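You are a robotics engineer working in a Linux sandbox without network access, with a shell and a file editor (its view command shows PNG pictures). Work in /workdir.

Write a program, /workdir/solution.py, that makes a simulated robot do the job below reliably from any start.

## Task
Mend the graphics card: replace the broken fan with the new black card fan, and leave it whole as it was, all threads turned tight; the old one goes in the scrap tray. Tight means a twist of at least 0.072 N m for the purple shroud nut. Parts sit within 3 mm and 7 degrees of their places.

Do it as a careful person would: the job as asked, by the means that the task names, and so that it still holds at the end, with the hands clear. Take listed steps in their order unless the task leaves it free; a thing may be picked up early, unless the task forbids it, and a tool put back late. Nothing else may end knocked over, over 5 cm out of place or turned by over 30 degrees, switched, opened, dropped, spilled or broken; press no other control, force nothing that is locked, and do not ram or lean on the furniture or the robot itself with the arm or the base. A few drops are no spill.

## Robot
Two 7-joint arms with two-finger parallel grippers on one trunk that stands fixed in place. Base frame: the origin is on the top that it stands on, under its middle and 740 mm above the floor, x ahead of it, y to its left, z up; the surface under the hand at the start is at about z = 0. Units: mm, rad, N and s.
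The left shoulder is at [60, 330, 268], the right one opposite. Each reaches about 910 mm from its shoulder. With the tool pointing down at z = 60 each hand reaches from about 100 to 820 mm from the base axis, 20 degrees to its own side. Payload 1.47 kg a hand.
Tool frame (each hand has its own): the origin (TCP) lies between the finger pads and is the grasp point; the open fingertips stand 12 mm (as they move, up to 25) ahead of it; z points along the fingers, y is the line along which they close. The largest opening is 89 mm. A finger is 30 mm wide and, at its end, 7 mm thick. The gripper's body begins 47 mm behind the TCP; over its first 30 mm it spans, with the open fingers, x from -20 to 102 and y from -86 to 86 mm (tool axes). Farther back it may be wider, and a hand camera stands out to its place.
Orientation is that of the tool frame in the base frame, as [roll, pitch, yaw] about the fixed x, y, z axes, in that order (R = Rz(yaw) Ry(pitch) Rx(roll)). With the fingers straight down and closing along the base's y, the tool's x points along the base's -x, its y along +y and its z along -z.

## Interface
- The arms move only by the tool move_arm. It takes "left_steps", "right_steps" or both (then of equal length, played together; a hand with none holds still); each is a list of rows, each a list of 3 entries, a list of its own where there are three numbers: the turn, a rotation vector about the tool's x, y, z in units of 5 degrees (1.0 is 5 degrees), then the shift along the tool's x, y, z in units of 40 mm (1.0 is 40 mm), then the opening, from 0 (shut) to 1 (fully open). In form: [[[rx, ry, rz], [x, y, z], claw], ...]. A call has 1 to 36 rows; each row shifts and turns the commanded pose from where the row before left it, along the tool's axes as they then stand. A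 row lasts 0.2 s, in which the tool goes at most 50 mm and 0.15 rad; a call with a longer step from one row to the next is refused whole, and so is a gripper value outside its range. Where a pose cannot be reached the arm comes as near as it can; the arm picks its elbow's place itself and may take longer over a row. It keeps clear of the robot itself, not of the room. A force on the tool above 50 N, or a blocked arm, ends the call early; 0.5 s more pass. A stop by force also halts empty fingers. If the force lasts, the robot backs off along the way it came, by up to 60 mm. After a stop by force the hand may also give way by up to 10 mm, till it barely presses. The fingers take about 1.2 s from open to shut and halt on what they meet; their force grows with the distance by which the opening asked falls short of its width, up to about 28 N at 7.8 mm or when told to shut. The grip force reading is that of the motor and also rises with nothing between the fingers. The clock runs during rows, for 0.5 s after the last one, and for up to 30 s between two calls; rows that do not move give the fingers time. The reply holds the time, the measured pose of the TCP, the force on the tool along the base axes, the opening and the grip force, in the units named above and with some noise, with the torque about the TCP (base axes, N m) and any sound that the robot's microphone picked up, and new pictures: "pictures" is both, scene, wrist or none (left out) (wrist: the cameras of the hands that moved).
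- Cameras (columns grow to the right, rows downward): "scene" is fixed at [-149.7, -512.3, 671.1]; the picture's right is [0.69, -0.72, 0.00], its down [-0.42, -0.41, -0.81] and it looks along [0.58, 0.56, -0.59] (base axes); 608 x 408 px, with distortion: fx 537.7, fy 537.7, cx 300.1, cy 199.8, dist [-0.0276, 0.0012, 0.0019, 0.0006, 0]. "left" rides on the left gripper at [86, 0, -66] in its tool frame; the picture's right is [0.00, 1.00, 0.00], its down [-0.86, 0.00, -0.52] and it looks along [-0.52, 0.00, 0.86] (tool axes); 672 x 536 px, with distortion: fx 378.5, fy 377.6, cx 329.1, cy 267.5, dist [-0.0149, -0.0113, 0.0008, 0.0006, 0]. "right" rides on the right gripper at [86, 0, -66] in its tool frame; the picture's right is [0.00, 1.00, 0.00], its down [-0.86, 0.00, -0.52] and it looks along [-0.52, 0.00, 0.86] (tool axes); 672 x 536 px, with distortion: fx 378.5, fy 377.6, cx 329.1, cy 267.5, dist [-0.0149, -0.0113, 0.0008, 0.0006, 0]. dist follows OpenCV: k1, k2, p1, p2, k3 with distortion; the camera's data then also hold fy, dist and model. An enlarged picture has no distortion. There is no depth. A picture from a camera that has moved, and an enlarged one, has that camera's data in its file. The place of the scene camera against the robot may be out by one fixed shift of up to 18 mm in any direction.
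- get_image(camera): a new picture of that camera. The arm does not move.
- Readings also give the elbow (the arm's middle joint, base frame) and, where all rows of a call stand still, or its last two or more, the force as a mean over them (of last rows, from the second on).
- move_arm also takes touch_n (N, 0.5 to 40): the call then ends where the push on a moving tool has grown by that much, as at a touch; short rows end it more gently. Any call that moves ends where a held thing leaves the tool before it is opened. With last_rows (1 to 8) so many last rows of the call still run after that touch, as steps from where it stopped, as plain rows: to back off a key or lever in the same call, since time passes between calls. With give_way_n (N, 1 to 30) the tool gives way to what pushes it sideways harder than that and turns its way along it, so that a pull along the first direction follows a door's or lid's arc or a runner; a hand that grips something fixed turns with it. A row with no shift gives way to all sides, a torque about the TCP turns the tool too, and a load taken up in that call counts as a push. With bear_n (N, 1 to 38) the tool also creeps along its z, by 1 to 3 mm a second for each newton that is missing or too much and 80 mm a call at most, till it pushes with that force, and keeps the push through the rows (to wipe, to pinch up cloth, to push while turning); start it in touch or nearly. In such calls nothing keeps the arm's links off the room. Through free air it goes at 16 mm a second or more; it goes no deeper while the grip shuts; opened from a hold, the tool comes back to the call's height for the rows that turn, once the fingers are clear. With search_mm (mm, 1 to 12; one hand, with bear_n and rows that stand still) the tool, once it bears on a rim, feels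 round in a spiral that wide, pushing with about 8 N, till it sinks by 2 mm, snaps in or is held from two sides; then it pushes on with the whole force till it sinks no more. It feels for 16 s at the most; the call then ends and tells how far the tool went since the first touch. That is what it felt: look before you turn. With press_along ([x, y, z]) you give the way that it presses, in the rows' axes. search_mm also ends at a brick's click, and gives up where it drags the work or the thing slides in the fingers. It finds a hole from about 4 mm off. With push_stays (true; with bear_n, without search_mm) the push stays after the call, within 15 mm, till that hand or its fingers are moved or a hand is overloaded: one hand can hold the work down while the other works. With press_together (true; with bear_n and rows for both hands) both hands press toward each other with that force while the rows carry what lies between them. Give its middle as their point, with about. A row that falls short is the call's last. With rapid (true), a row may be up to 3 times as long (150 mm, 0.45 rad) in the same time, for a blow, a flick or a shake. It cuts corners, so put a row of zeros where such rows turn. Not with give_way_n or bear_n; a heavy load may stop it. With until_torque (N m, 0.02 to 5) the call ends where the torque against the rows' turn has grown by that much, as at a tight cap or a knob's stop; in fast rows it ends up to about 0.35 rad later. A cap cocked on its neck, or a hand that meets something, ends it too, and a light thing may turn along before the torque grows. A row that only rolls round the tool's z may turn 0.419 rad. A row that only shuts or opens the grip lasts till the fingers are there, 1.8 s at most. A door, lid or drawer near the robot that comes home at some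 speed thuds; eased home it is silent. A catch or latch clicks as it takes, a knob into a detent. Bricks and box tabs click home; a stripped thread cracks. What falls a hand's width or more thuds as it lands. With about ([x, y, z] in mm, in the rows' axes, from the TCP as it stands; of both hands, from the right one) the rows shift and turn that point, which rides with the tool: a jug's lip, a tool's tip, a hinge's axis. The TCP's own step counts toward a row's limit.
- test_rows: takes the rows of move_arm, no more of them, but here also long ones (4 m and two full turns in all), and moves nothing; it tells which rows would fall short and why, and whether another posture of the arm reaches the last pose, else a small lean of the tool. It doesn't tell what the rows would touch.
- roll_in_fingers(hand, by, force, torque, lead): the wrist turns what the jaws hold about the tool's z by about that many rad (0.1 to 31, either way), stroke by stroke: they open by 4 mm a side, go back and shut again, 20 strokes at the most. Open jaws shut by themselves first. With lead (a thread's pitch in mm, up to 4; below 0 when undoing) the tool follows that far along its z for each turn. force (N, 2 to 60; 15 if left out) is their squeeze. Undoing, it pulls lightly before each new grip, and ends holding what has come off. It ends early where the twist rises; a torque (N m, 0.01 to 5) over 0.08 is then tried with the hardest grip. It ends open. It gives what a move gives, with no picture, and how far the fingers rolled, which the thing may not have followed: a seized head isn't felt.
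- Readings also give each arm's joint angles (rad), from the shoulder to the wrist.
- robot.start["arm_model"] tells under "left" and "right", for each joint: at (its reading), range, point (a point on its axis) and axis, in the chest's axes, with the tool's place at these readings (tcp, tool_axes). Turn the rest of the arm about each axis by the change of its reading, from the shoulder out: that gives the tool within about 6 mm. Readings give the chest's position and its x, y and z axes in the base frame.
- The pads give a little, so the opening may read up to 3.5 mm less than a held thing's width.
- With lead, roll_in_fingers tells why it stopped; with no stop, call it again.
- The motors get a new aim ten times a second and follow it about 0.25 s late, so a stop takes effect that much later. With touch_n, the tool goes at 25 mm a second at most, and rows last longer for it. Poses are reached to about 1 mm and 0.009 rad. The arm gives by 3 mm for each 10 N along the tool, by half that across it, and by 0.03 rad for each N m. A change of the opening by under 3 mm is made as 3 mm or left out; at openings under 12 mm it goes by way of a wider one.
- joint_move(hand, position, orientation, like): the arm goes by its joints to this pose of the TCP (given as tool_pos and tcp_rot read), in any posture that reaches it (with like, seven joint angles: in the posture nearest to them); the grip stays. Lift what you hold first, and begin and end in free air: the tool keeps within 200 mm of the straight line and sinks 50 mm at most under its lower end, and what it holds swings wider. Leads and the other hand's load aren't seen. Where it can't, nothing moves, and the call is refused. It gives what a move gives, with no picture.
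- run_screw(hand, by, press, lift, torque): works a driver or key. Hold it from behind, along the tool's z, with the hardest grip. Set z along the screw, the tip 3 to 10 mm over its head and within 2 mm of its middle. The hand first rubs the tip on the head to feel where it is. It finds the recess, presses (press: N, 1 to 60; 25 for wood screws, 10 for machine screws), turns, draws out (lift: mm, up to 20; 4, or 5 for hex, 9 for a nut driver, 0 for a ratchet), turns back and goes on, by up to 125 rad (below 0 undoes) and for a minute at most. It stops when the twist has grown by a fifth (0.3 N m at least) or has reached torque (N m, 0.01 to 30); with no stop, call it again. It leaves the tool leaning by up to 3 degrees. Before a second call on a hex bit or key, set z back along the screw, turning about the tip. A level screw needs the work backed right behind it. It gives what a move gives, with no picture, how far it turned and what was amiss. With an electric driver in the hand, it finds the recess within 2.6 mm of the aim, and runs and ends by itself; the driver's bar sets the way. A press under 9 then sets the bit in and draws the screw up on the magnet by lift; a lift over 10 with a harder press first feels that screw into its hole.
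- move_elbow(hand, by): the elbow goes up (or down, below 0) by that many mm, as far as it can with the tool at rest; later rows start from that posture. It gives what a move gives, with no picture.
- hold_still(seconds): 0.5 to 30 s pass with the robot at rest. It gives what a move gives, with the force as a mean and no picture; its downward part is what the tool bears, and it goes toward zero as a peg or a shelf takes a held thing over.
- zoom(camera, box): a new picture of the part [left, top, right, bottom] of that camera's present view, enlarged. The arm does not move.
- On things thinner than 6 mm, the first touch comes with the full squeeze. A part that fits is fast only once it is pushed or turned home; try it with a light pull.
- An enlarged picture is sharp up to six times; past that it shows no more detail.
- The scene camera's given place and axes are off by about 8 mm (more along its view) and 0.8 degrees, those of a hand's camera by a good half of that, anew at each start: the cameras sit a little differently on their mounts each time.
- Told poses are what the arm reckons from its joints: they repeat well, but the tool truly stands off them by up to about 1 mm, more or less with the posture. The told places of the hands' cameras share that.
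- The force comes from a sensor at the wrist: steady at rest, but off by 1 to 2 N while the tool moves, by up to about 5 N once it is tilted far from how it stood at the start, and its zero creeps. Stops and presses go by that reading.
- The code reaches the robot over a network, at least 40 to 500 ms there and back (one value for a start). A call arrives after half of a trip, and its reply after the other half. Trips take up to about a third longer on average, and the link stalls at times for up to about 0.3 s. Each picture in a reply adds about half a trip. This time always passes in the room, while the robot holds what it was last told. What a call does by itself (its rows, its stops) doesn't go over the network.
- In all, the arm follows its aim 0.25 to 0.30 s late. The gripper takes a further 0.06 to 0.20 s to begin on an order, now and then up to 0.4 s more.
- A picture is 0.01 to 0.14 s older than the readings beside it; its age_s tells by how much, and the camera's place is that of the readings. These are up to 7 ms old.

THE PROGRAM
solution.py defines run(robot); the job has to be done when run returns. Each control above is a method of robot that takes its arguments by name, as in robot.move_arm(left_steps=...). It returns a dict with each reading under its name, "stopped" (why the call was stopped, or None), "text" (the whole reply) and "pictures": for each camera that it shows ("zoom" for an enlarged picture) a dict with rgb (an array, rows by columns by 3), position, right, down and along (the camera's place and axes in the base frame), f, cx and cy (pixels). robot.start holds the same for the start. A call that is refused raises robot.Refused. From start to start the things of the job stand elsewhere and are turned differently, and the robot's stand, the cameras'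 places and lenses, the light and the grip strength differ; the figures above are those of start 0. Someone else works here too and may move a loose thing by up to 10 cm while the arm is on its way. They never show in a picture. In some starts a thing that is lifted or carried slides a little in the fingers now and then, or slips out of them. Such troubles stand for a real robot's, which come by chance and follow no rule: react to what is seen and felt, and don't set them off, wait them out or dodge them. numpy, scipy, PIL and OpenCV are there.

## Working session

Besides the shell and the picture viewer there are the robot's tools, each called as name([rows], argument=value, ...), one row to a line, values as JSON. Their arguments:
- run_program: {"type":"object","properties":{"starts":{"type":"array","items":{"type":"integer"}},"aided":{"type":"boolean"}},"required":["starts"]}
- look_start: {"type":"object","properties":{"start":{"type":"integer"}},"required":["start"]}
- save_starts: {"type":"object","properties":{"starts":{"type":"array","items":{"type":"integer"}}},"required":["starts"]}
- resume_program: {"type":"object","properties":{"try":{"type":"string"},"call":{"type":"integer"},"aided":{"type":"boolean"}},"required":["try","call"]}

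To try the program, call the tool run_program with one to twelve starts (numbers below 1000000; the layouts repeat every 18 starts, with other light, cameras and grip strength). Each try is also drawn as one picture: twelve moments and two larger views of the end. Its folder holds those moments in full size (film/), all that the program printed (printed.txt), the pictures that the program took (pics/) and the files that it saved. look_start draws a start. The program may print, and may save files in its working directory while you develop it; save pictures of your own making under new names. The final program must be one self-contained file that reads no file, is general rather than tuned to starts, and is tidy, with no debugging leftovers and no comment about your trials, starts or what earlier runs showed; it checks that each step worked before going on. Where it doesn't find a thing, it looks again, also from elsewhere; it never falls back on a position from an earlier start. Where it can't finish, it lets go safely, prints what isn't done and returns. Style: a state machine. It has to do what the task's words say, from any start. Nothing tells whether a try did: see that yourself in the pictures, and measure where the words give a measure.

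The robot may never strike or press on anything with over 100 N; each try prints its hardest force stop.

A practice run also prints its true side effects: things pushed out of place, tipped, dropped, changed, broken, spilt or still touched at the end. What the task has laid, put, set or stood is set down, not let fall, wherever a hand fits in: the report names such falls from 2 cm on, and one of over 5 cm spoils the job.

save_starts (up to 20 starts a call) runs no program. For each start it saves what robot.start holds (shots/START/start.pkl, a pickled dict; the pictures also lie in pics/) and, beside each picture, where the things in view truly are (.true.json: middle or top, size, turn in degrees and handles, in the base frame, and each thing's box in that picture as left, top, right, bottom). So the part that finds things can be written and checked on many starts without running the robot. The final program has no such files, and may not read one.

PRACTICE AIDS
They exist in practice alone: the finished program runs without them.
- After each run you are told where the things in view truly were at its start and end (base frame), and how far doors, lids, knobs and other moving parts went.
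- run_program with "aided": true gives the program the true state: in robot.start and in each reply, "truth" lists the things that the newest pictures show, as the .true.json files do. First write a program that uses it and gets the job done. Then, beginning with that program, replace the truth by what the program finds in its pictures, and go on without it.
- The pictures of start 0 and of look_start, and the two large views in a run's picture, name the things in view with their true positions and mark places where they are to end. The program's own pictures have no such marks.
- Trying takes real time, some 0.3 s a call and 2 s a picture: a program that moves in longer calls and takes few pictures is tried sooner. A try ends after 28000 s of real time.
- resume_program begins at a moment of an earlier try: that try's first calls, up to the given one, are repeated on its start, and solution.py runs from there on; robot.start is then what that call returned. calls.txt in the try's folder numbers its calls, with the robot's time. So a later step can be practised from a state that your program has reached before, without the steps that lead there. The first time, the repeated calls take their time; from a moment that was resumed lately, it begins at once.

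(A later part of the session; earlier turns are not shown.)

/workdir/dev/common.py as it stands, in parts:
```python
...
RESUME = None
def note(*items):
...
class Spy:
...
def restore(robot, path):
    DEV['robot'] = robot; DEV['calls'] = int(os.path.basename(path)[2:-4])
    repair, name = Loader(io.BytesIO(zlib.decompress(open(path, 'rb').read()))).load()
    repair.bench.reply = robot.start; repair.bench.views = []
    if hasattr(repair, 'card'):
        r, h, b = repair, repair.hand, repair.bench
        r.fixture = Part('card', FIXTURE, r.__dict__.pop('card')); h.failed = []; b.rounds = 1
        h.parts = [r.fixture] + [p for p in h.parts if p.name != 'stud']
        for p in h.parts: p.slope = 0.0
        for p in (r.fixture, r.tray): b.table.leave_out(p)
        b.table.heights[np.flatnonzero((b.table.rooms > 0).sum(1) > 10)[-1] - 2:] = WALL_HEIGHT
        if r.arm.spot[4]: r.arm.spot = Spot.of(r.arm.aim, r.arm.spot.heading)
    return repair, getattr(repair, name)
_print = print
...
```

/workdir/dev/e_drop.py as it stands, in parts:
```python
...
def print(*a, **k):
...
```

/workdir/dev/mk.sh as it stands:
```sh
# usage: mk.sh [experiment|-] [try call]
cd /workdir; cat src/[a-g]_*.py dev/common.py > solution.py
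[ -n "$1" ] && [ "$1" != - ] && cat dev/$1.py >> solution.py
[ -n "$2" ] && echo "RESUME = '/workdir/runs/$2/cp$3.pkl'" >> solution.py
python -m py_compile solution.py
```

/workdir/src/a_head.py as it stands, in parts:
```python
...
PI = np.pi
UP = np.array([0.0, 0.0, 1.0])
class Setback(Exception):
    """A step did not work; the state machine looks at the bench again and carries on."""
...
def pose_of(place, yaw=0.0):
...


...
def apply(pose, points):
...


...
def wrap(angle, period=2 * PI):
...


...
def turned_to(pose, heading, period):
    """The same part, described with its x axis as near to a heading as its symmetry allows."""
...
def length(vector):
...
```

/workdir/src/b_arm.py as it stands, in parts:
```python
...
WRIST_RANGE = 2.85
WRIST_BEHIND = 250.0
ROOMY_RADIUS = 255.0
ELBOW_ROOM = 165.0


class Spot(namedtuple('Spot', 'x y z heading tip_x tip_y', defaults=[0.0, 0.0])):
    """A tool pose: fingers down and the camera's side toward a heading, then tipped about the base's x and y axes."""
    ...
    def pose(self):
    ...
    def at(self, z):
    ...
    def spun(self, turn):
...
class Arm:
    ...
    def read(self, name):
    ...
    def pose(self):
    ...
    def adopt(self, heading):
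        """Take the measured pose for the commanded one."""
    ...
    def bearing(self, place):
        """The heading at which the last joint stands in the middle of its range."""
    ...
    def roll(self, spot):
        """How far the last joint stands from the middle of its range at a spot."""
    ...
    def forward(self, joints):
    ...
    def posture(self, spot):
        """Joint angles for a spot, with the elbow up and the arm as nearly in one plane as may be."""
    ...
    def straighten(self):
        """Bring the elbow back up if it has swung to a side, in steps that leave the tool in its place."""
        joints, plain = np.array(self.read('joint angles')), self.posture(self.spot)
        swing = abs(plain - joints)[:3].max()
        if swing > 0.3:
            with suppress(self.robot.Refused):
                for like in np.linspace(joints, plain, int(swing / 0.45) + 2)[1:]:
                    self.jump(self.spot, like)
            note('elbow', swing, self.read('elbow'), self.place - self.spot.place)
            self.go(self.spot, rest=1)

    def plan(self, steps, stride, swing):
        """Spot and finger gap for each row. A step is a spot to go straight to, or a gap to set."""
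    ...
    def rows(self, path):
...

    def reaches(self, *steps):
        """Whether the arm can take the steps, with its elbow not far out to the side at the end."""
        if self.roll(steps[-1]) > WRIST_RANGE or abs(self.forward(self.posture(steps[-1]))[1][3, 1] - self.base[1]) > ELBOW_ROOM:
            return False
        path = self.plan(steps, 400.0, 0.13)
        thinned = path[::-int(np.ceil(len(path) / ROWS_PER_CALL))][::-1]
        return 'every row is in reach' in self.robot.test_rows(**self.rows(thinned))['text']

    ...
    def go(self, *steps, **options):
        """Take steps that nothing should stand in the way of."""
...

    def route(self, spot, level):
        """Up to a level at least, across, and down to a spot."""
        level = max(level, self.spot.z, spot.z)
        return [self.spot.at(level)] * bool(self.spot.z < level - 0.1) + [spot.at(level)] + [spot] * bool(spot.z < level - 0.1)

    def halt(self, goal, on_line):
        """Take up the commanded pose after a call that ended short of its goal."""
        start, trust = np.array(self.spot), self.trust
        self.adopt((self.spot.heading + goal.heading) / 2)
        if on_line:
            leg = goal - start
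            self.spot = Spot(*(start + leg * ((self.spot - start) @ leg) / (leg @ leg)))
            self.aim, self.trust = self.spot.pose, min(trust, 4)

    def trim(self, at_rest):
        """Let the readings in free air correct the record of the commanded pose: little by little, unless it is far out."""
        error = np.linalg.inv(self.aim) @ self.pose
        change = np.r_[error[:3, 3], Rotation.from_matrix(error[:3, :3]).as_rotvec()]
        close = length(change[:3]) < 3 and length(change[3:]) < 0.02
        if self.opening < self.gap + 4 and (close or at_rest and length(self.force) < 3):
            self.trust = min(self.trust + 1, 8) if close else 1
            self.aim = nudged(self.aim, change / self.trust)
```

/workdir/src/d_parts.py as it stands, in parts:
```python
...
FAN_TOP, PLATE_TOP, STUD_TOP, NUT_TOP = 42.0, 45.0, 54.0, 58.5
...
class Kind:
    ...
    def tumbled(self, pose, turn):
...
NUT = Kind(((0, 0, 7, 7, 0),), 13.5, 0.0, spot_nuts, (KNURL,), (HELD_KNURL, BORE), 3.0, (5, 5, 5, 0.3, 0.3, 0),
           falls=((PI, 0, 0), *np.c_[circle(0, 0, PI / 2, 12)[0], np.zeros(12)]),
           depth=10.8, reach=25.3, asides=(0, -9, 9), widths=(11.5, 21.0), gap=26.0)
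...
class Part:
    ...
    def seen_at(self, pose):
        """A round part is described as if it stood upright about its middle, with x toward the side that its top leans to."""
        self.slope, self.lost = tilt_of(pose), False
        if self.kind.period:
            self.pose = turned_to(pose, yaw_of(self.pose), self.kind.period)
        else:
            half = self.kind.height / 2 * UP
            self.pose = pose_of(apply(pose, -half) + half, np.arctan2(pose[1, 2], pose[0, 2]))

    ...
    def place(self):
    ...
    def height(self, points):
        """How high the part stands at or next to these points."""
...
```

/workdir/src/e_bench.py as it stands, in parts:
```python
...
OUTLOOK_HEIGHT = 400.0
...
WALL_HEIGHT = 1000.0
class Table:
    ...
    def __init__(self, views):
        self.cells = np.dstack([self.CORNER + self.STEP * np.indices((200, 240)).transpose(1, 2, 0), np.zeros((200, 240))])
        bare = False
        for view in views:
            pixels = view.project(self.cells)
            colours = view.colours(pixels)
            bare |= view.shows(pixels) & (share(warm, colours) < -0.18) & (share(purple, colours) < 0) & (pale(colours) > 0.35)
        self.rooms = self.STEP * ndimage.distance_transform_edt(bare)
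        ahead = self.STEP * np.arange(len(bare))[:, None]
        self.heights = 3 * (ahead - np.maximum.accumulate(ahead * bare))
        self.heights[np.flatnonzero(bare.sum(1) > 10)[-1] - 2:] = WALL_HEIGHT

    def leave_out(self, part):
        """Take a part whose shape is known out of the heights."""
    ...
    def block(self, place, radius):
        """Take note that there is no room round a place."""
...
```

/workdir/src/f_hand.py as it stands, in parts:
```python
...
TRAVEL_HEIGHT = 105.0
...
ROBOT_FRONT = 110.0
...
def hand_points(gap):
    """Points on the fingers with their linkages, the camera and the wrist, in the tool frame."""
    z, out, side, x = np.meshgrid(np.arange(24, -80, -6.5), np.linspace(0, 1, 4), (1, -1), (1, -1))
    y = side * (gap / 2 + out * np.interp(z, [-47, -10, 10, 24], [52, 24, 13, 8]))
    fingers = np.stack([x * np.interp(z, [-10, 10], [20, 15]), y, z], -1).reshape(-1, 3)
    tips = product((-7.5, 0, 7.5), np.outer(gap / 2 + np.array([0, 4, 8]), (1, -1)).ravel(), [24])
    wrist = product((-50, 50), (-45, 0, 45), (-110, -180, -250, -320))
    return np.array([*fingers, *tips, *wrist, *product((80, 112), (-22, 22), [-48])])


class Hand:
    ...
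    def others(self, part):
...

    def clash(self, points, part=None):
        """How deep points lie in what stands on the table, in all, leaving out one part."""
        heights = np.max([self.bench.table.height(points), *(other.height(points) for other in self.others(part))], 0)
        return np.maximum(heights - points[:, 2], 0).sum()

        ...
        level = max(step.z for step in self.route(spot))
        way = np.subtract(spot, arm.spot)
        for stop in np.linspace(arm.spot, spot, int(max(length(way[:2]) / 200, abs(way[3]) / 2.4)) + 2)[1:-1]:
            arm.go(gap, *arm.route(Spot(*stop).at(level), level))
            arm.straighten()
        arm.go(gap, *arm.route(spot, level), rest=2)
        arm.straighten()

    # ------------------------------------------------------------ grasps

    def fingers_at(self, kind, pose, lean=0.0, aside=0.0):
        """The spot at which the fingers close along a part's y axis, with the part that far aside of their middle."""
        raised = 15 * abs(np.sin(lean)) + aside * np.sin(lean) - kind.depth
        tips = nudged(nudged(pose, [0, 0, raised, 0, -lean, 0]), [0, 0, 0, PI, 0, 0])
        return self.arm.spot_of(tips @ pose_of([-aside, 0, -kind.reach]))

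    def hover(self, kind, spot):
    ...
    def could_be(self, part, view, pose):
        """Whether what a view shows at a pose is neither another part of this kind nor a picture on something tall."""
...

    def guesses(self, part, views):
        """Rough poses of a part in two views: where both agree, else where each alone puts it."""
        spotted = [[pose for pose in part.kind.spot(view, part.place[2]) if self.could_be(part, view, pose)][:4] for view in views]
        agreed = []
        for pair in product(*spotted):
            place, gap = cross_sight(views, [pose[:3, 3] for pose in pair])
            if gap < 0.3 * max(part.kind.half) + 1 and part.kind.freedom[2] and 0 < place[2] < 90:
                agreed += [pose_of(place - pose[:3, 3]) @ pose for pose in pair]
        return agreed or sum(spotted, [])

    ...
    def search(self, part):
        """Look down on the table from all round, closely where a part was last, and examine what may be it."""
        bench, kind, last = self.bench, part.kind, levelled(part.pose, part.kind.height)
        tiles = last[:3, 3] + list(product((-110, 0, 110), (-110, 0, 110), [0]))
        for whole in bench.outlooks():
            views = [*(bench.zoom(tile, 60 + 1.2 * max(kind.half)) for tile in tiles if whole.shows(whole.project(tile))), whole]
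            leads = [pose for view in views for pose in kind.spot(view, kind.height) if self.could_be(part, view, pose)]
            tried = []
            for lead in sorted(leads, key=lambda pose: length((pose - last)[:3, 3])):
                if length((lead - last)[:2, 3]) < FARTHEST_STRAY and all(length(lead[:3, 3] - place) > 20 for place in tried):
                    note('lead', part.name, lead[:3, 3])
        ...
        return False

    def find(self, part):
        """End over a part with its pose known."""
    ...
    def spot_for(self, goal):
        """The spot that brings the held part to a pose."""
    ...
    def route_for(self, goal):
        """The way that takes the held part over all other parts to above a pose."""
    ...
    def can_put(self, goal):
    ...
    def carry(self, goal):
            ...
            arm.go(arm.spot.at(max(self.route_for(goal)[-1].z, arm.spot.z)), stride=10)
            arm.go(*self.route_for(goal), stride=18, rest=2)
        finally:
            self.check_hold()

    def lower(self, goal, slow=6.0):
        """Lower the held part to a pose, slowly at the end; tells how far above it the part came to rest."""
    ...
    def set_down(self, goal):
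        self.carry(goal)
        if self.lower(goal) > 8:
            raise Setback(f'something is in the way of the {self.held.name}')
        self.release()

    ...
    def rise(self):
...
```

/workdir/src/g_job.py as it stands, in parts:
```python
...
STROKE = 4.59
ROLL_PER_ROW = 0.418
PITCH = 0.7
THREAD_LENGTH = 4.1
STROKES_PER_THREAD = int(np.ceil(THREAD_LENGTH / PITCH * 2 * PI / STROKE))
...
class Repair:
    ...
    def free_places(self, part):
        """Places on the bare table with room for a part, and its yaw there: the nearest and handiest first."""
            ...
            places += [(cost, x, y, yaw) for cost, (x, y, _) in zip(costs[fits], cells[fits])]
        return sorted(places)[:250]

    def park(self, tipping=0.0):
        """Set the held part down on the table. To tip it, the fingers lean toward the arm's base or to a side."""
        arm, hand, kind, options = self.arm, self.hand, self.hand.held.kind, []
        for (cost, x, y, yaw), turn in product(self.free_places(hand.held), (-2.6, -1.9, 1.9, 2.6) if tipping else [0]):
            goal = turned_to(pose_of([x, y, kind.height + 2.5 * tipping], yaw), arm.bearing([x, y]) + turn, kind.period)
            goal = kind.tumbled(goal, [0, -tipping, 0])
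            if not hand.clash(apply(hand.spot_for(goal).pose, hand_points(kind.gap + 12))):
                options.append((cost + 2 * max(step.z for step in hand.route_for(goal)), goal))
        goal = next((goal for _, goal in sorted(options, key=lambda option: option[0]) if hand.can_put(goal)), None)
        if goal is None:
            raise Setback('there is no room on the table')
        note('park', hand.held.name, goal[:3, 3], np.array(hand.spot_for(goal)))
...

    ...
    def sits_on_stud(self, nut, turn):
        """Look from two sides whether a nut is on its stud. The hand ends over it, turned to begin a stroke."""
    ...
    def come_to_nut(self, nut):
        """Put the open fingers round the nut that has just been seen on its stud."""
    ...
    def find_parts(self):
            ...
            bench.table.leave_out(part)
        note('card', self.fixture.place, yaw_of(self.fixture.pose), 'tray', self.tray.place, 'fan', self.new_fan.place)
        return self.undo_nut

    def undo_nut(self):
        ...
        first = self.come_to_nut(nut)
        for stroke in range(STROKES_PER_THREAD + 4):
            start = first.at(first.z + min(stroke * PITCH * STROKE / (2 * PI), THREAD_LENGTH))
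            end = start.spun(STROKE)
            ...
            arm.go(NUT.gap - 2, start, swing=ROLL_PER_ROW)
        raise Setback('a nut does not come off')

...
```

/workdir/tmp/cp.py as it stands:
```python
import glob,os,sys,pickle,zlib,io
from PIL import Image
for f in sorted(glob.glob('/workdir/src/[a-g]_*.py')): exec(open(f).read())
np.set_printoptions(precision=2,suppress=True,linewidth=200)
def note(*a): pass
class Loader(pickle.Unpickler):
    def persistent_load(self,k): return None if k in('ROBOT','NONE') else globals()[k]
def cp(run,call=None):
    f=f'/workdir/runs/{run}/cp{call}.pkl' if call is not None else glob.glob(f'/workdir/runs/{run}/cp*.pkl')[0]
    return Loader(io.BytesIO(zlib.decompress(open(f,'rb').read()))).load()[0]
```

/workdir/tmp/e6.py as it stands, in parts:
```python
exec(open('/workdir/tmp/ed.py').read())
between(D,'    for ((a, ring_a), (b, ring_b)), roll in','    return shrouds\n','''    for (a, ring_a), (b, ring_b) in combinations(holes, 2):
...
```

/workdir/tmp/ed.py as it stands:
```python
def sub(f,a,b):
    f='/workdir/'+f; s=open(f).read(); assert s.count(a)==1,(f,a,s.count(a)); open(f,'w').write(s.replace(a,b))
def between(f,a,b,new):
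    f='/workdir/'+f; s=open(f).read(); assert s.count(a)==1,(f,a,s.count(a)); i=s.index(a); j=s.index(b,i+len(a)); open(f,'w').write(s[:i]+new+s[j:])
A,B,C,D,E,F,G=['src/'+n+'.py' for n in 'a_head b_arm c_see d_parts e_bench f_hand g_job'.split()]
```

```bash
cd /workdir && awk '$1>=318 && $1<=331' runs/035_start200/trace.txt | cut -c1-220; echo; cat > tmp/w1.py <<'E'
exec(open('/workdir/tmp/cp.py').read())
import json
for s in range(198,206):
    fs=sorted(glob.glob(f'/workdir/runs/035_start{s}/cp*.pkl'),key=lambda p:int(os.path.basename(p)[2:-4]))
    r=cp(f'035_start{s}',int(os.path.basename(fs[4])[2:-4]))
    t=r.bench.table; bare=t.rooms>0
    cols=np.flatnonzero(bare.sum(0)>10); rows=np.flatnonzero(bare.sum(1)>10)
    print(s,r.fixture.place[:2],'y from',t.cells[0,cols[0],1],'to',t.cells[0,cols[-1],1],'x to',t.cells[rows[-1],0,0], 'pred wall',r.fixture.place[1]-584)
E
python tmp/w1.py
```

```text
318 move_arm 716.4 [242.4, 68.6, 213.4] [0.855, -0.089, 0.279, 2.18, 0.028, 1.049, 0.517] [64.9, -302.0, 564.0] 88.8 [0.2, -0.3, 0.9] [0.07, 0.03, 0.01]
319 move_arm 719.0 [215.4, 229.1, 212.7] [1.047, 0.403, 0.311, 1.574, -0.133, 1.19, 0.586] [127.0, -181.9, 518.0] 88.8 [0.63, 0.38, 0.45] [0.02, 0.06, 0.01]
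320 joint_move 720.3 [214.5, 229.1, 214.4] [1.274, 0.386, 0.033, 1.574, -0.014, 1.185, 0.506] [105.0, -178.0, 520.0] 88.8 [0.2, -0.3, 0.7] [0.07, 0.05, 0.01]
321 move_arm 721.5 [214.6, 229.5, 214.1] [1.272, 0.387, 0.035, 1.573, -0.014, 1.185, 0.504] [105.1, -177.0, 518.8] 88.8 [0.34, -0.11, 0.48] [0.02, 0.05, 0.01]
323 move_arm 725.7 [213.9, 230.0, 214.1] [1.349, 0.387, -0.058, 1.574, 0.026, 1.182, 1.283] [97.9, -175.0, 520.0] 88.8 [0.22, 0.02, 0.71] [-0.02, 0.04, 0.01]
326 move_arm 729.4 [242.0, 68.7, 214.0] [1.255, -0.089, -0.108, 2.183, -0.016, 1.045, 1.354] [72.7, -307.1, 565.1] 64.0 [0.6, -0.4, 0.5] [0.07, 0.11, 0.01]
327 move_arm 731.6 [269.2, -93.3, 213.3] [1.133, -0.536, -0.257, 2.564, -0.145, 1.107, 1.374] [27.0, -431.9, 545.8] 64.0 [0.1, 0.3, 0.8] [-0.04, 0.02, 0.02]
328 move_arm 734.7 [292.5, -226.1, 213.1] [0.836, -0.829, -0.356, 2.716, -0.272, 1.236, 1.241] [-49.0, -478.0, 502.2] 64.0 [0.3, 0.0, 0.7] [0.01, 0.06, 0.01]
329 move_arm 736.0 [292.5, -226.0, 213.1] [0.838, -0.829, -0.356, 2.716, -0.272, 1.236, 1.241] [-49.0, -478.0, 502.2] 72.2 [0.38, 0.04, 0.71] [0.0, 0.1, 0.02]
330 move_arm 737.7 [292.5, -226.0, 213.1] [0.838, -0.829, -0.356, 2.716, -0.272, 1.236, 1.241] [-49.0, -478.0, 502.2] 72.2 [0.38, 0.06, 0.71] [0.01, 0.08, 0.01]

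198 [330.8  -99.17] y from -690.0 to 465.0 x to 745.0 pred wall -683.1698503825866
199 [231.14 -49.81] y from -640.0 to 460.0 x to 645.0 pred wall -633.805720865146
200 [230.19   1.77] y from -590.0 to 460.0 x to 645.0 pred wall -582.2259197922481
201 [181.67 -49.94] y from -640.0 to 465.0 x to 595.0 pred wall -633.9421046024588
202 [ 281.14 -101.35] y from -690.0 to 465.0 x to 695.0 pred wall -685.3451021066704
203 [ 230.   -100.36] y from -690.0 to 450.0 x to 645.0 pred wall -684.3614006779017
204 [181.87 -50.77] y from -640.0 to 460.0 x to 595.0 pred wall -634.7722048417448
205 [279.61 -48.61] y from -640.0 to 455.0 x to 695.0 pred wall -632.6118519525044
```

View /workdir/start0/pics/000_scene.png

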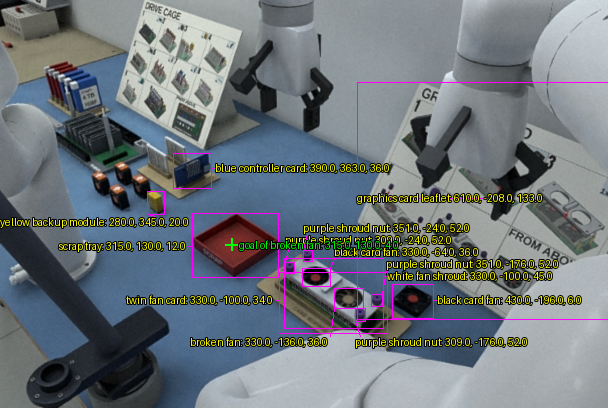

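```bash
cd /workdir && grep -v "^ *[0-9]* \(slid\|lowered\|grip\|elbow\)" runs/035_start201/log.txt | cut -c1-150 | awk '/undo_nut turn 2/{p=1} p{print; n++} n>44{exit}'; awk '$1>=168 && $1<=200' runs/035_start201/trace.txt | sed -e 's/\[[^]]*\] \[\([^]]*\)\] \[[^]]*\]/XX/0' 2>/dev/null | head -0; python - <<'E'
import re
for l in open('/workdir/runs/035_start201/trace.txt'):
    n=int(l.split()[0])
    if 168<=n<=190 or 343<=n<=362:
        g=re.findall(r'\[([^]]*)\]',l); o=re.search(r'\] ([\d.]+) \[',l).group(1)
        print(n,g[0],'j7',g[1].split(',')[-1],'open',o,'F',g[3],'M',g[4])
E
```

```text
== undo_nut turn 2 call 164 t 335.3
   172 on stud [-1.71 0.01 0.10] support 0.931
   200 tug 8 -1.850 14.800
   205 tug 9 -2.420 14.800
   210 tug 10 -2.580 14.800
   215 tug 11 -2.310 14.800
   220 tug 12 -2.280 14.800
!! 222 undo_nut: a nut does not come off
== undo_nut turn 2 call 224 t 475.0
   230 on stud [-1.58 0.22 -0.15] support 0.966
   258 tug 8 -1.550 15.300
   263 tug 9 -1.960 15.300
   268 tug 10 -2.350 15.300
   273 tug 11 -2.270 15.500
   278 tug 12 -2.470 15.500
!! 280 undo_nut: a nut does not come off
== undo_nut turn 2 call 282 t 614.6
   288 on stud [-1.13 0.42 -0.04] support 0.952
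   316 tug 8 -1.980 16.000
   321 tug 9 -2.270 14.800
   326 tug 10 -2.320 15.500
   331 tug 11 -1.790 16.000
   336 tug 12 -2.340 16.000
!! 338 undo_nut: a nut does not come off
== undo_nut turn 2 call 340 t 754.7
   346 on stud [-0.98 0.48 1.51] support 0.972
   374 tug 8 -0.010 14.800
   375 park nut [265.00 125.00 13.50] [265.00 125.00 28.00 1.15 -0.00 0.00]
== check_nut_parked turn 2 call 382 t 861.4
   389 sight nut [265.18 124.98 13.27] off [0.21 -0.07 -0.33] tilt 0.011 support 0.987
== undo_nut turn 3 call 389 t 869.8
   393 on stud [-1.07 0.43 0.02] support 0.938
   421 tug 8 0.110 16.000
   422 park nut [280.00 -40.00 13.50] [280.00 -40.00 28.00 0.92 -0.00 0.00]
   424 DROP nut [211.50 -2.10 94.00]
!! 426 undo_nut: the nut slipped out of the fingers
== undo_nut turn 3 call 428 t 966.9
   435 on stud [1.80 0.87 3.37] support 0.069
== check_nut_parked turn 3 call 435 t 976.2
   448 lead nut [177.49 2.77 13.50]
   459 sight nut [172.09 10.24 19.01] off [-5.40 7.47 5.51] tilt 0.166 support 0.144
   478 lead nut [169.05 1.62 13.50]
   489 sight nut [167.83 9.95 20.66] off [-1.22 8.33 7.16] tilt 0.453 support 0.177
   502 lead nut [176.83 -15.08 13.50]
   510 sight nut [169.22 -18.19 13.18] off [-7.61 -3.11 -0.32] tilt 0.340 support 0.148
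168 201.7, 26.0, 120.1 j7  -0.019 open 26.0 F 0.0, -0.1, -0.1 M 0.0, 0.01, 0.01
169 201.7, 26.0, 120.1 j7  -0.019 open 26.0 F -0.05, 0.03, -0.12 M -0.01, 0.01, 0.0
171 201.8, 26.0, 119.9 j7  2.262 open 26.0 F -0.05, 0.0, -0.21 M -0.02, -0.01, 0.01
173 200.2, 25.6, 73.1 j7  2.297 open 26.0 F -0.1, 0.0, 0.2 M -0.01, -0.02, 0.01
174 200.2, 25.8, 73.3 j7  2.295 open 26.0 F -0.06, -0.02, 0.04 M -0.01, -0.02, 0.01
175 200.5, 26.1, 73.2 j7  -2.283 open 15.5 F 0.7, 1.3, 0.0 M 0.02, -0.04, -0.1
176 200.1, 26.3, 72.6 j7  2.304 open 24.4 F 0.0, -0.1, -0.2 M 0.0, 0.01, 0.0
177 200.0, 26.1, 73.6 j7  2.299 open 24.4 F -0.02, -0.04, -0.26 M -0.01, 0.0, 0.01
178 200.2, 25.8, 73.3 j7  -2.285 open 15.5 F -0.3, -0.2, 0.0 M 0.01, -0.03, -0.18
179 200.7, 25.7, 74.1 j7  2.302 open 24.4 F -0.1, -0.1, 0.0 M -0.01, -0.01, 0.0
180 200.5, 25.9, 74.1 j7  2.3 open 24.4 F -0.19, -0.01, -0.15 M -0.01, -0.02, 0.0
181 200.3, 25.8, 73.9 j7  -2.288 open 15.3 F 0.2, -0.1, 0.0 M 0.01, -0.01, -0.18
182 200.5, 25.7, 73.7 j7  2.295 open 24.4 F 0.0, 0.0, -0.1 M -0.01, 0.01, 0.01
183 200.4, 26.0, 74.7 j7  2.288 open 24.4 F -0.16, 0.1, -0.11 M -0.04, -0.01, 0.0
184 200.4, 26.0, 74.4 j7  -2.285 open 15.3 F -0.1, 0.0, -0.1 M -0.03, -0.03, -0.18
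185 200.6, 25.9, 73.9 j7  2.295 open 24.4 F -0.3, 0.1, -0.3 M -0.03, -0.04, 0.01
186 200.5, 26.4, 75.2 j7  2.29 open 24.4 F -0.09, 0.12, -0.19 M -0.03, 0.0, 0.01
187 200.2, 26.2, 74.9 j7  -2.288 open 15.3 F 0.1, -0.1, -0.1 M -0.03, 0.0, -0.19
188 200.3, 26.2, 74.8 j7  2.295 open 24.4 F -0.1, 0.1, -0.1 M -0.02, 0.0, 0.0
189 200.5, 26.1, 75.9 j7  2.288 open 24.4 F -0.1, 0.08, -0.15 M -0.02, -0.01, 0.01
190 200.6, 26.1, 75.6 j7  -2.292 open 15.3 F -0.4, 0.2, 0.0 M 0.02, 0.01, -0.25
343 201.9, 26.3, 119.9 j7  -0.012 open 26.0 F -0.15, 0.08, -0.31 M -0.01, -0.02, 0.01
345 202.7, 25.9, 119.8 j7  2.271 open 26.0 F -0.18, 0.1, -0.29 M -0.02, -0.01, 0.01
347 201.4, 26.2, 72.6 j7  2.299 open 26.0 F -0.1, 0.2, -0.2 M -0.05, -0.02, 0.01
348 201.4, 26.3, 72.8 j7  2.299 open 26.0 F -0.14, 0.18, -0.17 M -0.03, -0.03, 0.01
349 201.1, 26.6, 73.3 j7  -2.293 open 15.5 F 0.2, -0.3, -0.1 M -0.01, -0.01, 0.02
350 201.1, 26.8, 73.0 j7  2.297 open 24.8 F 0.0, 0.2, -0.4 M -0.03, 0.0, 0.02
351 201.5, 26.7, 73.8 j7  2.292 open 24.8 F -0.07, 0.11, -0.41 M -0.01, -0.01, 0.02
352 201.6, 26.7, 74.2 j7  -2.297 open 15.3 F -0.9, -1.0, 2.2 M -0.05, 0.0, 0.0
353 201.5, 26.7, 73.0 j7  2.3 open 24.4 F -0.2, 0.2, -0.2 M -0.04, -0.02, 0.01
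354 201.7, 26.6, 73.9 j7  2.293 open 24.4 F -0.2, 0.1, -0.36 M -0.03, -0.01, 0.01
355 201.4, 26.6, 74.3 j7  -2.297 open 14.8 F -0.4, 0.0, -0.1 M -0.02, -0.02, 0.03
356 201.6, 26.5, 74.1 j7  2.292 open 23.9 F -0.2, 0.2, -0.2 M -0.03, -0.03, 0.01
357 201.6, 26.6, 74.1 j7  2.286 open 23.9 F -0.2, 0.09, -0.25 M -0.01, -0.02, 0.01
358 201.1, 26.8, 75.4 j7  -2.292 open 15.3 F -0.5, -1.4, 2.4 M -0.03, -0.02, 0.0
359 200.7, 27.0, 74.9 j7  2.299 open 24.4 F -0.3, 0.3, 0.0 M -0.03, -0.04, 0.0
360 201.0, 26.7, 74.8 j7  2.295 open 24.4 F -0.2, 0.23, -0.25 M -0.02, -0.04, 0.01
361 201.5, 26.7, 75.3 j7  -2.299 open 15.5 F -0.3, 0.4, -0.1 M -0.01, -0.03, 0.02
362 201.0, 26.8, 75.0 j7  2.288 open 24.4 F -0.2, 0.1, -0.4 M -0.01, -0.03, 0.0
```

```bash
cd /workdir && cat > tmp/w2.py <<'E'
import re,glob,os
rows=[]
for d in sorted(glob.glob('/workdir/runs/0[23]*')):
    if not os.path.exists(d+'/trace.txt'): continue
    L=open(d+'/log.txt').read().split('\n')
    T={}
    for l in open(d+'/trace.txt'):
        g=re.findall(r'\[([^]]*)\]',l)
        if len(g)<5: continue
        T[int(l.split()[0])]=(eval(g[0]),eval(g[1]),float(re.search(r'\] ([\d.]+) \[',l).group(1)),eval(g[3]),eval(g[4]))
    marks=[(l.split()[1],int(l.split()[5])) for l in L if l.startswith('==')]
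    for (s,a),(_,b) in zip(marks,marks[1:]):
        if s=='undo_nut':
            m=[T[n][4][2] for n in range(a,b) if n in T and n-1 in T and T[n][2]<18 and T[n][1][6]<-2 and T[n-1][1][6]>2]
            if m and (min(m)<-0.07 or len(m)>9): print(os.path.basename(d),a,len(m),m)
            if m: rows.append(m)
print(len(rows))
E
python tmp/w2.py | cut -c1-150; cat dev/e_torque.py dev/e_strip.py
```

```text
035_start201 164 13 [-0.1, -0.18, -0.18, -0.18, -0.19, -0.25, -0.17, -0.13, -0.1, -0.06, -0.1, -0.06, -0.05]
035_start201 224 13 [0.01, 0.0, 0.06, 0.05, 0.05, 0.07, 0.01, 0.04, -0.02, 0.04, 0.06, 0.03, 0.05]
035_start201 282 13 [0.0, -0.02, -0.03, -0.03, -0.01, -0.04, -0.02, -0.02, -0.03, 0.02, 0.01, 0.0, 0.02]
86
def run(robot):
    b,R,C,T=setup(robot)
    def at_nut(i,h):
        P=C+[*STUDS[i],NUT_TOP]; s=Spot(P[0],P[1],105,R.bearing(P)+h); R.gap=26
        R.move(R.spot.at(max(110,R.spot.z)),s,rest=2); f=fit([b.zoom(P,15)],NUT,pose_of(P),[3,3,0,0,0,0]); print('nut',f.pose[:3,3]-P,f.support)
        R.move(Spot(*f.pose[:2,3],72,s.heading),rest=3); st(R,'down'); R.grip(0); R.move(R.spot,rest=2); st(R,'grip')
    at_nut(0,-1.5); s=R.spot
    for dz in (1,2,3,4,0): R.move(s.at(72+dz),rest=4); st(R,f'pull {dz}')
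    for k in range(1,8): R.move(s._replace(heading=s.heading+.1*k),rest=1); st(R,f'undo {.1*k:.1f}')
    for k in range(6,-30,-1):
        R.move(s._replace(heading=s.heading+.04*k),rest=1); st(R,f'tight {.04*k:.2f}')
        if abs(R.read('moment')[2])>.7: break
    R.grip(26); R.move(R.spot.at(110))
def run(robot):
    repair, state = restore(Spy(robot), RESUME); arm, hand = repair.arm, repair.hand
    for turn in (3, 2):
        repair.turn = turn; nut = repair.nuts[turn]
        repair.sits_on_stud(nut, STROKE / 2)
        home = repair.come_to_nut(nut)
        arm.go(0, rest=1)
        out = []
        for k in range(40):
            arm.go(home._replace(heading=arm.spot.heading - 0.04), rest=2 if turn == 3 else 5)
            out.append('%d' % round(100 * arm.read('moment')[2]))
        print(' '.join(out), arm.opening, arm.read('gripper_force'))
        arm.go(24, rest=1)
        if turn == 3: hand.rise()
    for torque in (0.25, 0.4, 0.8):
        r = robot.roll_in_fingers(hand='right', by=3, force=60, torque=torque, lead=0.7)
        print([l[:150] for l in r['text'].split('\n') if not l.startswith(('left', 'right', 'chest', 'clock'))])
```

```bash
cd /workdir && grep twist runs/035_start201/log.txt | cut -c1-170; cat > dev/e_seize.py <<'E'
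def run(robot):
    repair, state = restore(Spy(robot), RESUME); arm, hand = repair.arm, repair.hand
    nut = repair.nuts[repair.turn]
    repair.sits_on_stud(nut, -STROKE / 2)
    home = repair.come_to_nut(nut)
    arm.go(0, rest=1)
    out = []
    for k in range(36):
        arm.go(home._replace(heading=arm.spot.heading + 0.05), rest=2)
        out.append('%d' % round(100 * arm.read('moment')[2]))
    print(' '.join(out), arm.opening, arm.read('gripper_force'))
    arm.go(24, home.spun(STROKE / 2), swing=0.4, rest=1)
    for torque in (0.5, 0.5):
        r = robot.roll_in_fingers(hand='right', by=-4, force=60, torque=torque, lead=-0.7)
        print([l[:200] for l in r['text'].split('\n') if not l.startswith(('left', 'right', 'chest'))], r['right_tool_pos'], r['right_opening'], r['right_joint angles'][-1])
    repair.bench.reply = r; arm.gap = arm.opening; arm.adopt(arm.spot.heading); hand.rise()
    repair.sits_on_stud(nut, 0.8); print(nut.place)
E
sh dev/mk.sh e_seize 035_start201 164
```

```text
   998 twist 0.011 [0.14 0.17 0.11 0.14] 15.300
   1089 twist 0.012 [0.03 0.02 0.05 0.07 0.08 0.09 0.09 0.05 0.03 0.02 -0.01 0.07 0.10 0.14 0.12 0.17] 14.800
   1185 twist 0.020 [0.02 0.07 0.03 0.05 0.11 0.12 0.12 0.08 0.11 0.05 0.05 0.05 0.03 0.01 -0.04 0.06 0.11 0.20 0.21] 15.300
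   1325 twist 0.027 [0.10 0.15 0.12 0.16] 15.500
```

resume_program(try="035_start201", call=164)

```text
start 201: the program ran to its end; ended at 454 s after 56 calls; force stops 0; side effects: none; picture: runs/036_start201/film.png
truly, at the start (base frame, mm): black card fan middle [180.0, -14.0, 36.0], turned -90.0 degrees; black card fan middle [293.0, 58.0, 6.0], turned -49.0 degrees; white fan shroud middle [180.0, -50.0, 45.0], turned -90.0 degrees; purple shroud nut middle [159.0, 26.0, 52.0], turned -90.0 degrees; purple shroud nut middle [201.0, 26.0, 52.0], turned -90.0 degrees; purple shroud nut middle [159.0, -126.0, 52.0], turned -90.0 degrees; purple shroud nut middle [201.0, -126.0, 52.0], turned -90.0 degrees; broken fan middle [180.0, -86.0, 36.0], turned -90.0 degrees; scrap tray top [165.0, 180.0, 4.0], turned -90.0 degrees; graphics card leaflet middle [450.0, 9.0, 133.0], turned -88.0 degrees; scrap tray middle [165.0, 180.0, 12.0], turned -90.0 degrees; twin fan card middle [180.0, -50.0, 34.0], turned -90.0 degrees; blue controller card middle [240.0, 413.0, 36.0], turned -90.0 degrees
truly, at the end (base frame, mm): black card fan middle [179.0, -14.0, 36.0], turned -90.0 degrees; black card fan middle [293.0, 58.0, 6.0], turned -49.0 degrees; white fan shroud middle [180.0, -50.0, 45.0], turned -90.0 degrees; purple shroud nut middle [159.0, 26.0, 52.0], turned -90.0 degrees; purple shroud nut middle [201.0, 26.0, 53.0], turned 108.0 degrees; purple shroud nut middle [280.0, -131.0, 7.0], turned -34.0 degrees; purple shroud nut middle [326.0, -313.0, 7.0], turned -89.0 degrees; broken fan middle [180.0, -86.0, 36.0], turned -90.0 degrees; scrap tray top [165.0, 180.0, 4.0], turned -90.0 degrees; twin fan card middle [180.0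, -50.0, 34.0], turned -90.0 degrees; scrap tray middle [165.0, 180.0, 12.0], turned -90.0 degrees; graphics card leaflet middle [450.0, 9.0, 133.0], turned -88.0 degrees; yellow backup module middle [130.0, 395.0, 20.0], turned -90.0 degrees; blue controller card middle [240.0, 413.0, 36.0], turned -90.0 degrees
-3 -2 -1 0 -1 0 0 1 1 -1 0 1 1 0 -1 1 0 2 -1 0 1 -1 1 0 0 1 0 2 0 2 0 0 2 0 2 0 15.3 25.7
['clock: 421.2', 'fingers rolled: -3.997', 'strokes: 3'] [200.6, 26.0, 73.9] 24.8 -0.82
['clock: 443.4', 'fingers rolled: -3.997', 'strokes: 3'] [200.4, 26.5, 74.2] 24.8 -1.658
[200.41  26.46  59.66]
```

```bash
cd /workdir && cat > dev/e_seize.py <<'E'
def run(robot):
    repair, state = restore(Spy(robot), RESUME); arm, hand = repair.arm, repair.hand
    nut = repair.nuts[repair.turn]
    repair.sits_on_stud(nut, -STROKE / 2)
    first = repair.come_to_nut(nut)
    for stroke in range(3):
        start = first.at(first.z + min(stroke * PITCH * STROKE / (2 * PI), THREAD_LENGTH))
        end = start.spun(STROKE)
        arm.go(start, rest=2)
        arm.go(0, end, end, swing=ROLL_PER_ROW)
        print(arm.read('moment'), arm.force, arm.opening, arm.place)
        if stroke == 2:
            out = []
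            for k in range(12):
                arm.go(end._replace(heading=arm.spot.heading + 0.04), rest=2)
                out.append('%d' % round(100 * arm.read('moment')[2]))
            print(*out)
        arm.go(NUT.gap - 2, start, swing=ROLL_PER_ROW)
    hand.rise()
    repair.sits_on_stud(nut, 0.8); print(nut.place)
E
sh dev/mk.sh e_seize 035_start201 164
```

```text
(no output)
```

resume_program(try="035_start201", call=164)

```text
start 201: the program ran to its end; ended at 399 s after 36 calls; force stops 0; side effects: none; picture: runs/037_start201/film.png
truly, at the start (base frame, mm): black card fan middle [180.0, -14.0, 36.0], turned -90.0 degrees; black card fan middle [293.0, 58.0, 6.0], turned -49.0 degrees; white fan shroud middle [180.0, -50.0, 45.0], turned -90.0 degrees; purple shroud nut middle [159.0, 26.0, 52.0], turned -90.0 degrees; purple shroud nut middle [201.0, 26.0, 52.0], turned -90.0 degrees; purple shroud nut middle [159.0, -126.0, 52.0], turned -90.0 degrees; purple shroud nut middle [201.0, -126.0, 52.0], turned -90.0 degrees; broken fan middle [180.0, -86.0, 36.0], turned -90.0 degrees; scrap tray top [165.0, 180.0, 4.0], turned -90.0 degrees; graphics card leaflet middle [450.0, 9.0, 133.0], turned -88.0 degrees; scrap tray middle [165.0, 180.0, 12.0], turned -90.0 degrees; twin fan card middle [180.0, -50.0, 34.0], turned -90.0 degrees; blue controller card middle [240.0, 413.0, 36.0], turned -90.0 degrees
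truly, at the end (base frame, mm): black card fan middle [180.0, -14.0, 36.0], turned -90.0 degrees; black card fan middle [293.0, 58.0, 6.0], turned -49.0 degrees; white fan shroud middle [180.0, -50.0, 45.0], turned -90.0 degrees; purple shroud nut middle [159.0, 26.0, 52.0], turned -90.0 degrees; purple shroud nut middle [201.0, 26.0, 53.0], turned 7.0 degrees; purple shroud nut middle [280.0, -131.0, 7.0], turned -34.0 degrees; purple shroud nut middle [326.0, -313.0, 7.0], turned -89.0 degrees; broken fan middle [180.0, -85.0, 36.0], turned -90.0 degrees; scrap tray top [165.0, 180.0, 4.0], turned -90.0 degrees; twin fan card middle [180.0, -50.0, 34.0], turned -90.0 degrees; scrap tray middle [165.0, 180.0, 12.0], turned -90.0 degrees; graphics card leaflet middle [450.0, 9.0, 133.0], turned -88.0 degrees; yellow backup module middle [130.0, 395.0, 20.0], turned -90.0 degrees; blue controller card middle [240.0, 413.0, 36.0], turned -90.0 degrees
[-0.02, 0.01, 0.0] [-0.2  0.3  0. ] 15.3 [201.3  26.5  73.4]
[-0.04, -0.04, 0.02] [0.7 1.4 2.4] 15.5 [201.3  26.6  74.4]
[-0.04, 0.02, 0.0] [-0.3 -1.6  2.6] 16.0 [201.1  26.7  75. ]
0 -1 -1 -1 -2 -1 -1 -1 -1 -1 0 0
[201.03  26.56  59.86]
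```

```bash
cd /workdir && cat > dev/e_seize.py <<'E'
def run(robot):
    repair, state = restore(Spy(robot), RESUME); arm, hand = repair.arm, repair.hand
    nut = repair.nuts[repair.turn]
    repair.sits_on_stud(nut, -STROKE / 2); print(nut.place)
    home = repair.come_to_nut(nut)
    arm.go(0, rest=1)
    out = []
    for k in range(30):
        arm.go(home._replace(heading=arm.spot.heading + 0.04), rest=2)
        out.append('%d' % round(100 * arm.read('moment')[2]))
    print(' '.join(out), arm.opening, arm.read('gripper_force'))
    arm.go(24, home.spun(STROKE / 2), swing=0.4, rest=1)
    for torque in (0.5,):
        r = robot.roll_in_fingers(hand='right', by=-6, force=60, torque=torque, lead=-0.7)
        print([l[:200] for l in r['text'].split('\n') if not l.startswith(('left', 'right', 'chest'))], r['right_tool_pos'], r['right_opening'], r['right_joint angles'][-1])
    repair.bench.reply = r; arm.gap = arm.opening; arm.adopt(arm.spot.heading); hand.rise()
    repair.sits_on_stud(nut, 0.8); print(nut.place)
E
sh dev/mk.sh e_seize 035_start201 224
```

```text
(no output)
```

resume_program(try="035_start201", call=224)

```text
start 201: the program ran to its end; ended at 577 s after 47 calls; force stops 0; side effects: none; picture: runs/038_start201/film.png
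truly, at the start (base frame, mm): black card fan middle [180.0, -14.0, 36.0], turned -90.0 degrees; black card fan middle [293.0, 58.0, 6.0], turned -49.0 degrees; white fan shroud middle [180.0, -50.0, 45.0], turned -90.0 degrees; purple shroud nut middle [159.0, 26.0, 52.0], turned -90.0 degrees; purple shroud nut middle [201.0, 26.0, 52.0], turned -90.0 degrees; purple shroud nut middle [159.0, -126.0, 52.0], turned -90.0 degrees; purple shroud nut middle [201.0, -126.0, 52.0], turned -90.0 degrees; broken fan middle [180.0, -86.0, 36.0], turned -90.0 degrees; scrap tray top [165.0, 180.0, 4.0], turned -90.0 degrees; graphics card leaflet middle [450.0, 9.0, 133.0], turned -88.0 degrees; scrap tray middle [165.0, 180.0, 12.0], turned -90.0 degrees; twin fan card middle [180.0, -50.0, 34.0], turned -90.0 degrees; blue controller card middle [240.0, 413.0, 36.0], turned -90.0 degrees
truly, at the end (base frame, mm): black card fan middle [179.0, -14.0, 36.0], turned -90.0 degrees; black card fan middle [293.0, 58.0, 6.0], turned -49.0 degrees; white fan shroud middle [180.0, -50.0, 45.0], turned -90.0 degrees; purple shroud nut middle [159.0, 26.0, 52.0], turned -90.0 degrees; purple shroud nut middle [201.0, 26.0, 52.0], turned -152.0 degrees; purple shroud nut middle [280.0, -131.0, 7.0], turned -34.0 degrees; purple shroud nut middle [326.0, -313.0, 7.0], turned -89.0 degrees; broken fan middle [180.0, -86.0, 36.0], turned -90.0 degrees; scrap tray top [165.0, 180.0, 4.0], turned -90.0 degrees; twin fan card middle [180.0, -50.0, 34.0], turned -90.0 degrees; scrap tray middle [165.0, 180.0, 12.0], turned -90.0 degrees; graphics card leaflet middle [450.0, 9.0, 133.0], turned -88.0 degrees; yellow backup module middle [130.0, 395.0, 20.0], turned -90.0 degrees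; blue controller card middle [240.0, 413.0, 36.0], turned -90.0 degrees
[200.61  26.34  58.17]
-14 -8 -10 -15 -14 -5 -10 -9 -12 -8 -4 -3 -3 -2 -1 2 0 -5 -9 -11 -22 -7 -15 -13 -13 -11 -7 -10 -11 -7 16.0 26.0
['clock: 569.2', 'fingers rolled: -6.004', 'strokes: 4'] [201.0, 26.3, 73.9] 23.9 0.286
[200.58  26.21  59.12]
```

```bash
cd /workdir && cp -r src tmp/src_v5 && cat > tmp/p1.py <<'E'
exec(open('/workdir/tmp/ed.py').read())
sub(B,"ELBOW_ROOM = 165.0\n","ELBOW_ROOM = 120.0\n")
between(B,"    def reaches(self","        path = self.plan(steps, 400.0",'''    def reaches(self, *steps):
        """Whether the arm can take the steps, and keeps its elbow off the side wall on the last of them."""
        elbows = (self.forward(self.posture(step))[1][3] for step in steps[-3:])
        if self.roll(steps[-1]) > WRIST_RANGE or any(elbow[1] < self.bench.table.side + ELBOW_ROOM for elbow in elbows):
            return False
''')
between(B,"    def route(self, spot, level)","    def halt(",'''    def route(self, spot, level):
        """Up to a level at least, round the arm's base in short legs, and down to a spot."""
        ends = [end.at(max(level, end.z)) for end in (self.spot, spot)]
        polar = np.array([[length(end[:2] - self.base), self.bearing(end), *end[2:]] for end in ends])
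        legs = int((abs(polar[1] - polar[0])[:4] / LONGEST_LEG).max()) + 1
        stops = [Spot(*(self.base + radius * np.array([np.cos(bearing), np.sin(bearing)])), *rest)
                 for radius, bearing, *rest in np.linspace(*polar, legs + 1)[1:-1]]
        return [ends[0], *stops, ends[1], spot]

    def follow(self, route, *first, stride=40.0):
        """Take a route, and straighten the arm after each leg."""
        steps = [*first, route[0]]
        for stop in route[1:-2]:
            self.go(*steps, stop, stride=stride)
            self.straighten()
            steps = []
        self.go(*steps, *route[-2:], stride=stride, rest=2)
        self.straighten()

    def wrench(self, turn):
        """Turn what is between the fingers about the tool's axis, with a harder grip than rows can give."""
        self.bench.reply = self.robot.roll_in_fingers(hand=self.side, by=turn, force=60, torque=0.4)
        self.gap = self.opening
        self.adopt(self.bearing(self.place))

''')
sub(B,"ROOMY_RADIUS = 255.0\n","ROOMY_RADIUS = 255.0\nLONGEST_LEG = (250.0, 0.45, 400.0, 2.4)\n")
sub(B,"        if swing > 0.3:","        if swing > 0.25:")
sub(E,"        self.heights[np.flatnonzero(bare.sum(1) > 10)[-1] - 2:] = WALL_HEIGHT\n",
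"        self.heights[np.flatnonzero(bare.sum(1) > 10)[-1] - 2:] = WALL_HEIGHT\n        self.side = self.cells[0, np.flatnonzero(bare.sum(0) > 10)[0], 1]\n")
between(F,"    def clash(self","    # ------------------------------------------------------------ grasps",'''    def heights(self, points, part=None):
        """How high the known parts stand at these points, leaving one out."""
        return np.max([other.height(points) for other in self.others(part)], 0)

    def clash(self, points, part=None):
        """How deep points lie in what stands on the table, in all, leaving out one part."""
        return np.maximum(np.maximum(self.bench.table.height(points), self.heights(points, part)) - points[:, 2], 0).sum()

    def route(self, spot, level=TRAVEL_HEIGHT):
        """The lowest way to a spot on which the hand is clear of all that stands on the table."""
        points = hand_points(self.arm.gap + 12)
        for level in np.arange(level, OUTLOOK_HEIGHT, 40):
            route = self.arm.route(spot, level)
            swept = np.concatenate([apply(Spot(*step).pose, points) for step in np.linspace(route[:-2], route[1:-1], 10).reshape(-1, 6)])
            if not self.clash(swept[swept[:, 0] > ROBOT_FRONT]):
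                break
        return route

    def travel(self, spot, gap):
        self.arm.follow(self.route(spot), gap)

''')
sub(F,"    wrist = product((-50, 50), (-45, 0, 45), (-110, -180, -250, -320))\n    return np.array([*fingers, *tips, *wrist,",
"    body = product((-38, 38), (-38, -19, 0, 19, 38), (-40, -57, -75, -92))\n    wrist = product((-50, 50), (-45, 0, 45), (-110, -180, -250, -320))\n    return np.array([*fingers, *tips, *body, *wrist,")
sub(F,"the fingers with their linkages, the camera and the wrist","the fingers with their linkages, the body, the wrist and the camera")
sub(F,"            arm.go(*self.route_for(goal), stride=18, rest=2)\n","            arm.follow(self.route_for(goal), stride=18)\n")
sub(F,"        if self.lower(goal) > 8:\n","        if self.lower(goal) > 8:\n            self.bench.table.block(goal[:3, 3], 30)\n")
sub(F,"            leads = [pose for view in views for pose in kind.spot(view, kind.height) if self.could_be(part, view, pose)]\n",
"            leads = [self.at_rest(part, view, pose) for view in views for pose in kind.spot(view, kind.height) if self.could_be(part, view, pose)]\n")
sub(F,"    def guesses(self, part, views):",'''    def at_rest(self, part, view, pose):
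        """Shift a pose along the line of sight to where the part would rest on the table or on a known part."""
        ray, feet = pose[:3, 3] - view.eye, np.arange(PLATE_TOP, -1, -1)
        places = view.eye + np.outer((feet + part.kind.height - view.eye[2]) / ray[2], ray)
        return pose_of(places[np.argmax(self.heights(places, part) >= feet)] - pose[:3, 3]) @ pose

    def guesses(self, part, views):''')
sub(D,"            half = self.kind.height / 2 * UP\n","            half, self.turned = self.kind.height / 2 * UP, 0.0\n")
sub(G,"        return sorted(places)[:250]\n","        return sorted(places)\n")
between(G,"    def park(self","        if goal is None:",'''    def park(self, tipping=0.0):
        """Set the held part down on the table. To tip it, the fingers lean toward the arm's base or to a side."""
        arm, hand, part, options = self.arm, self.hand, self.hand.held, []
        kind, handy = part.kind, np.clip(wrap(part.turned), -2.4, 2.4) * (part.kind is NUT and part.slope > 0.7)
        for (cost, x, y, yaw), turn in product(self.free_places(part), (-2.6, -1.9, 1.9, 2.6) if tipping else [handy]):
            goal = turned_to(pose_of([x, y, kind.height + 2.5 * tipping], yaw), arm.bearing([x, y]) + turn, kind.period)
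            goal = kind.tumbled(goal, [0, -tipping, 0])
            if len(options) < 150 and not hand.clash(apply(hand.spot_for(goal).pose, hand_points(kind.gap + 12))):
                options.append((cost + 2 * max(step.z for step in hand.route_for(goal)), goal))
        goal = next((goal for _, goal in sorted(options, key=lambda option: option[0]) if hand.can_put(goal)), None)
''')
sub(G,"        note('card', self.fixture.place,","        self.hand.find(self.new_fan)\n        note('card', self.fixture.place,")
sub(G,"        for stroke in range(STROKES_PER_THREAD + 4):\n            start = first.at","        for stroke in range(STROKES_PER_THREAD + 3):\n            start = first.at")
sub(G,"        raise Setback('a nut does not come off')","        arm.go(first.spun(STROKE / 2), swing=ROLL_PER_ROW)\n        arm.wrench(-2.0)\n        raise Setback('a nut does not come off')")
sub('dev/common.py',"    return repair, getattr(repair, name)","    t = repair.bench.table\n    if t is not None and not hasattr(t, 'side'): t.side = t.cells[0, np.flatnonzero((t.rooms > 0).sum(0) > 10)[0], 1]\n    return repair, getattr(repair, name)")
E
python tmp/p1.py && sh dev/mk.sh e_stop 035_start201 224
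```

```text
(no output)
```

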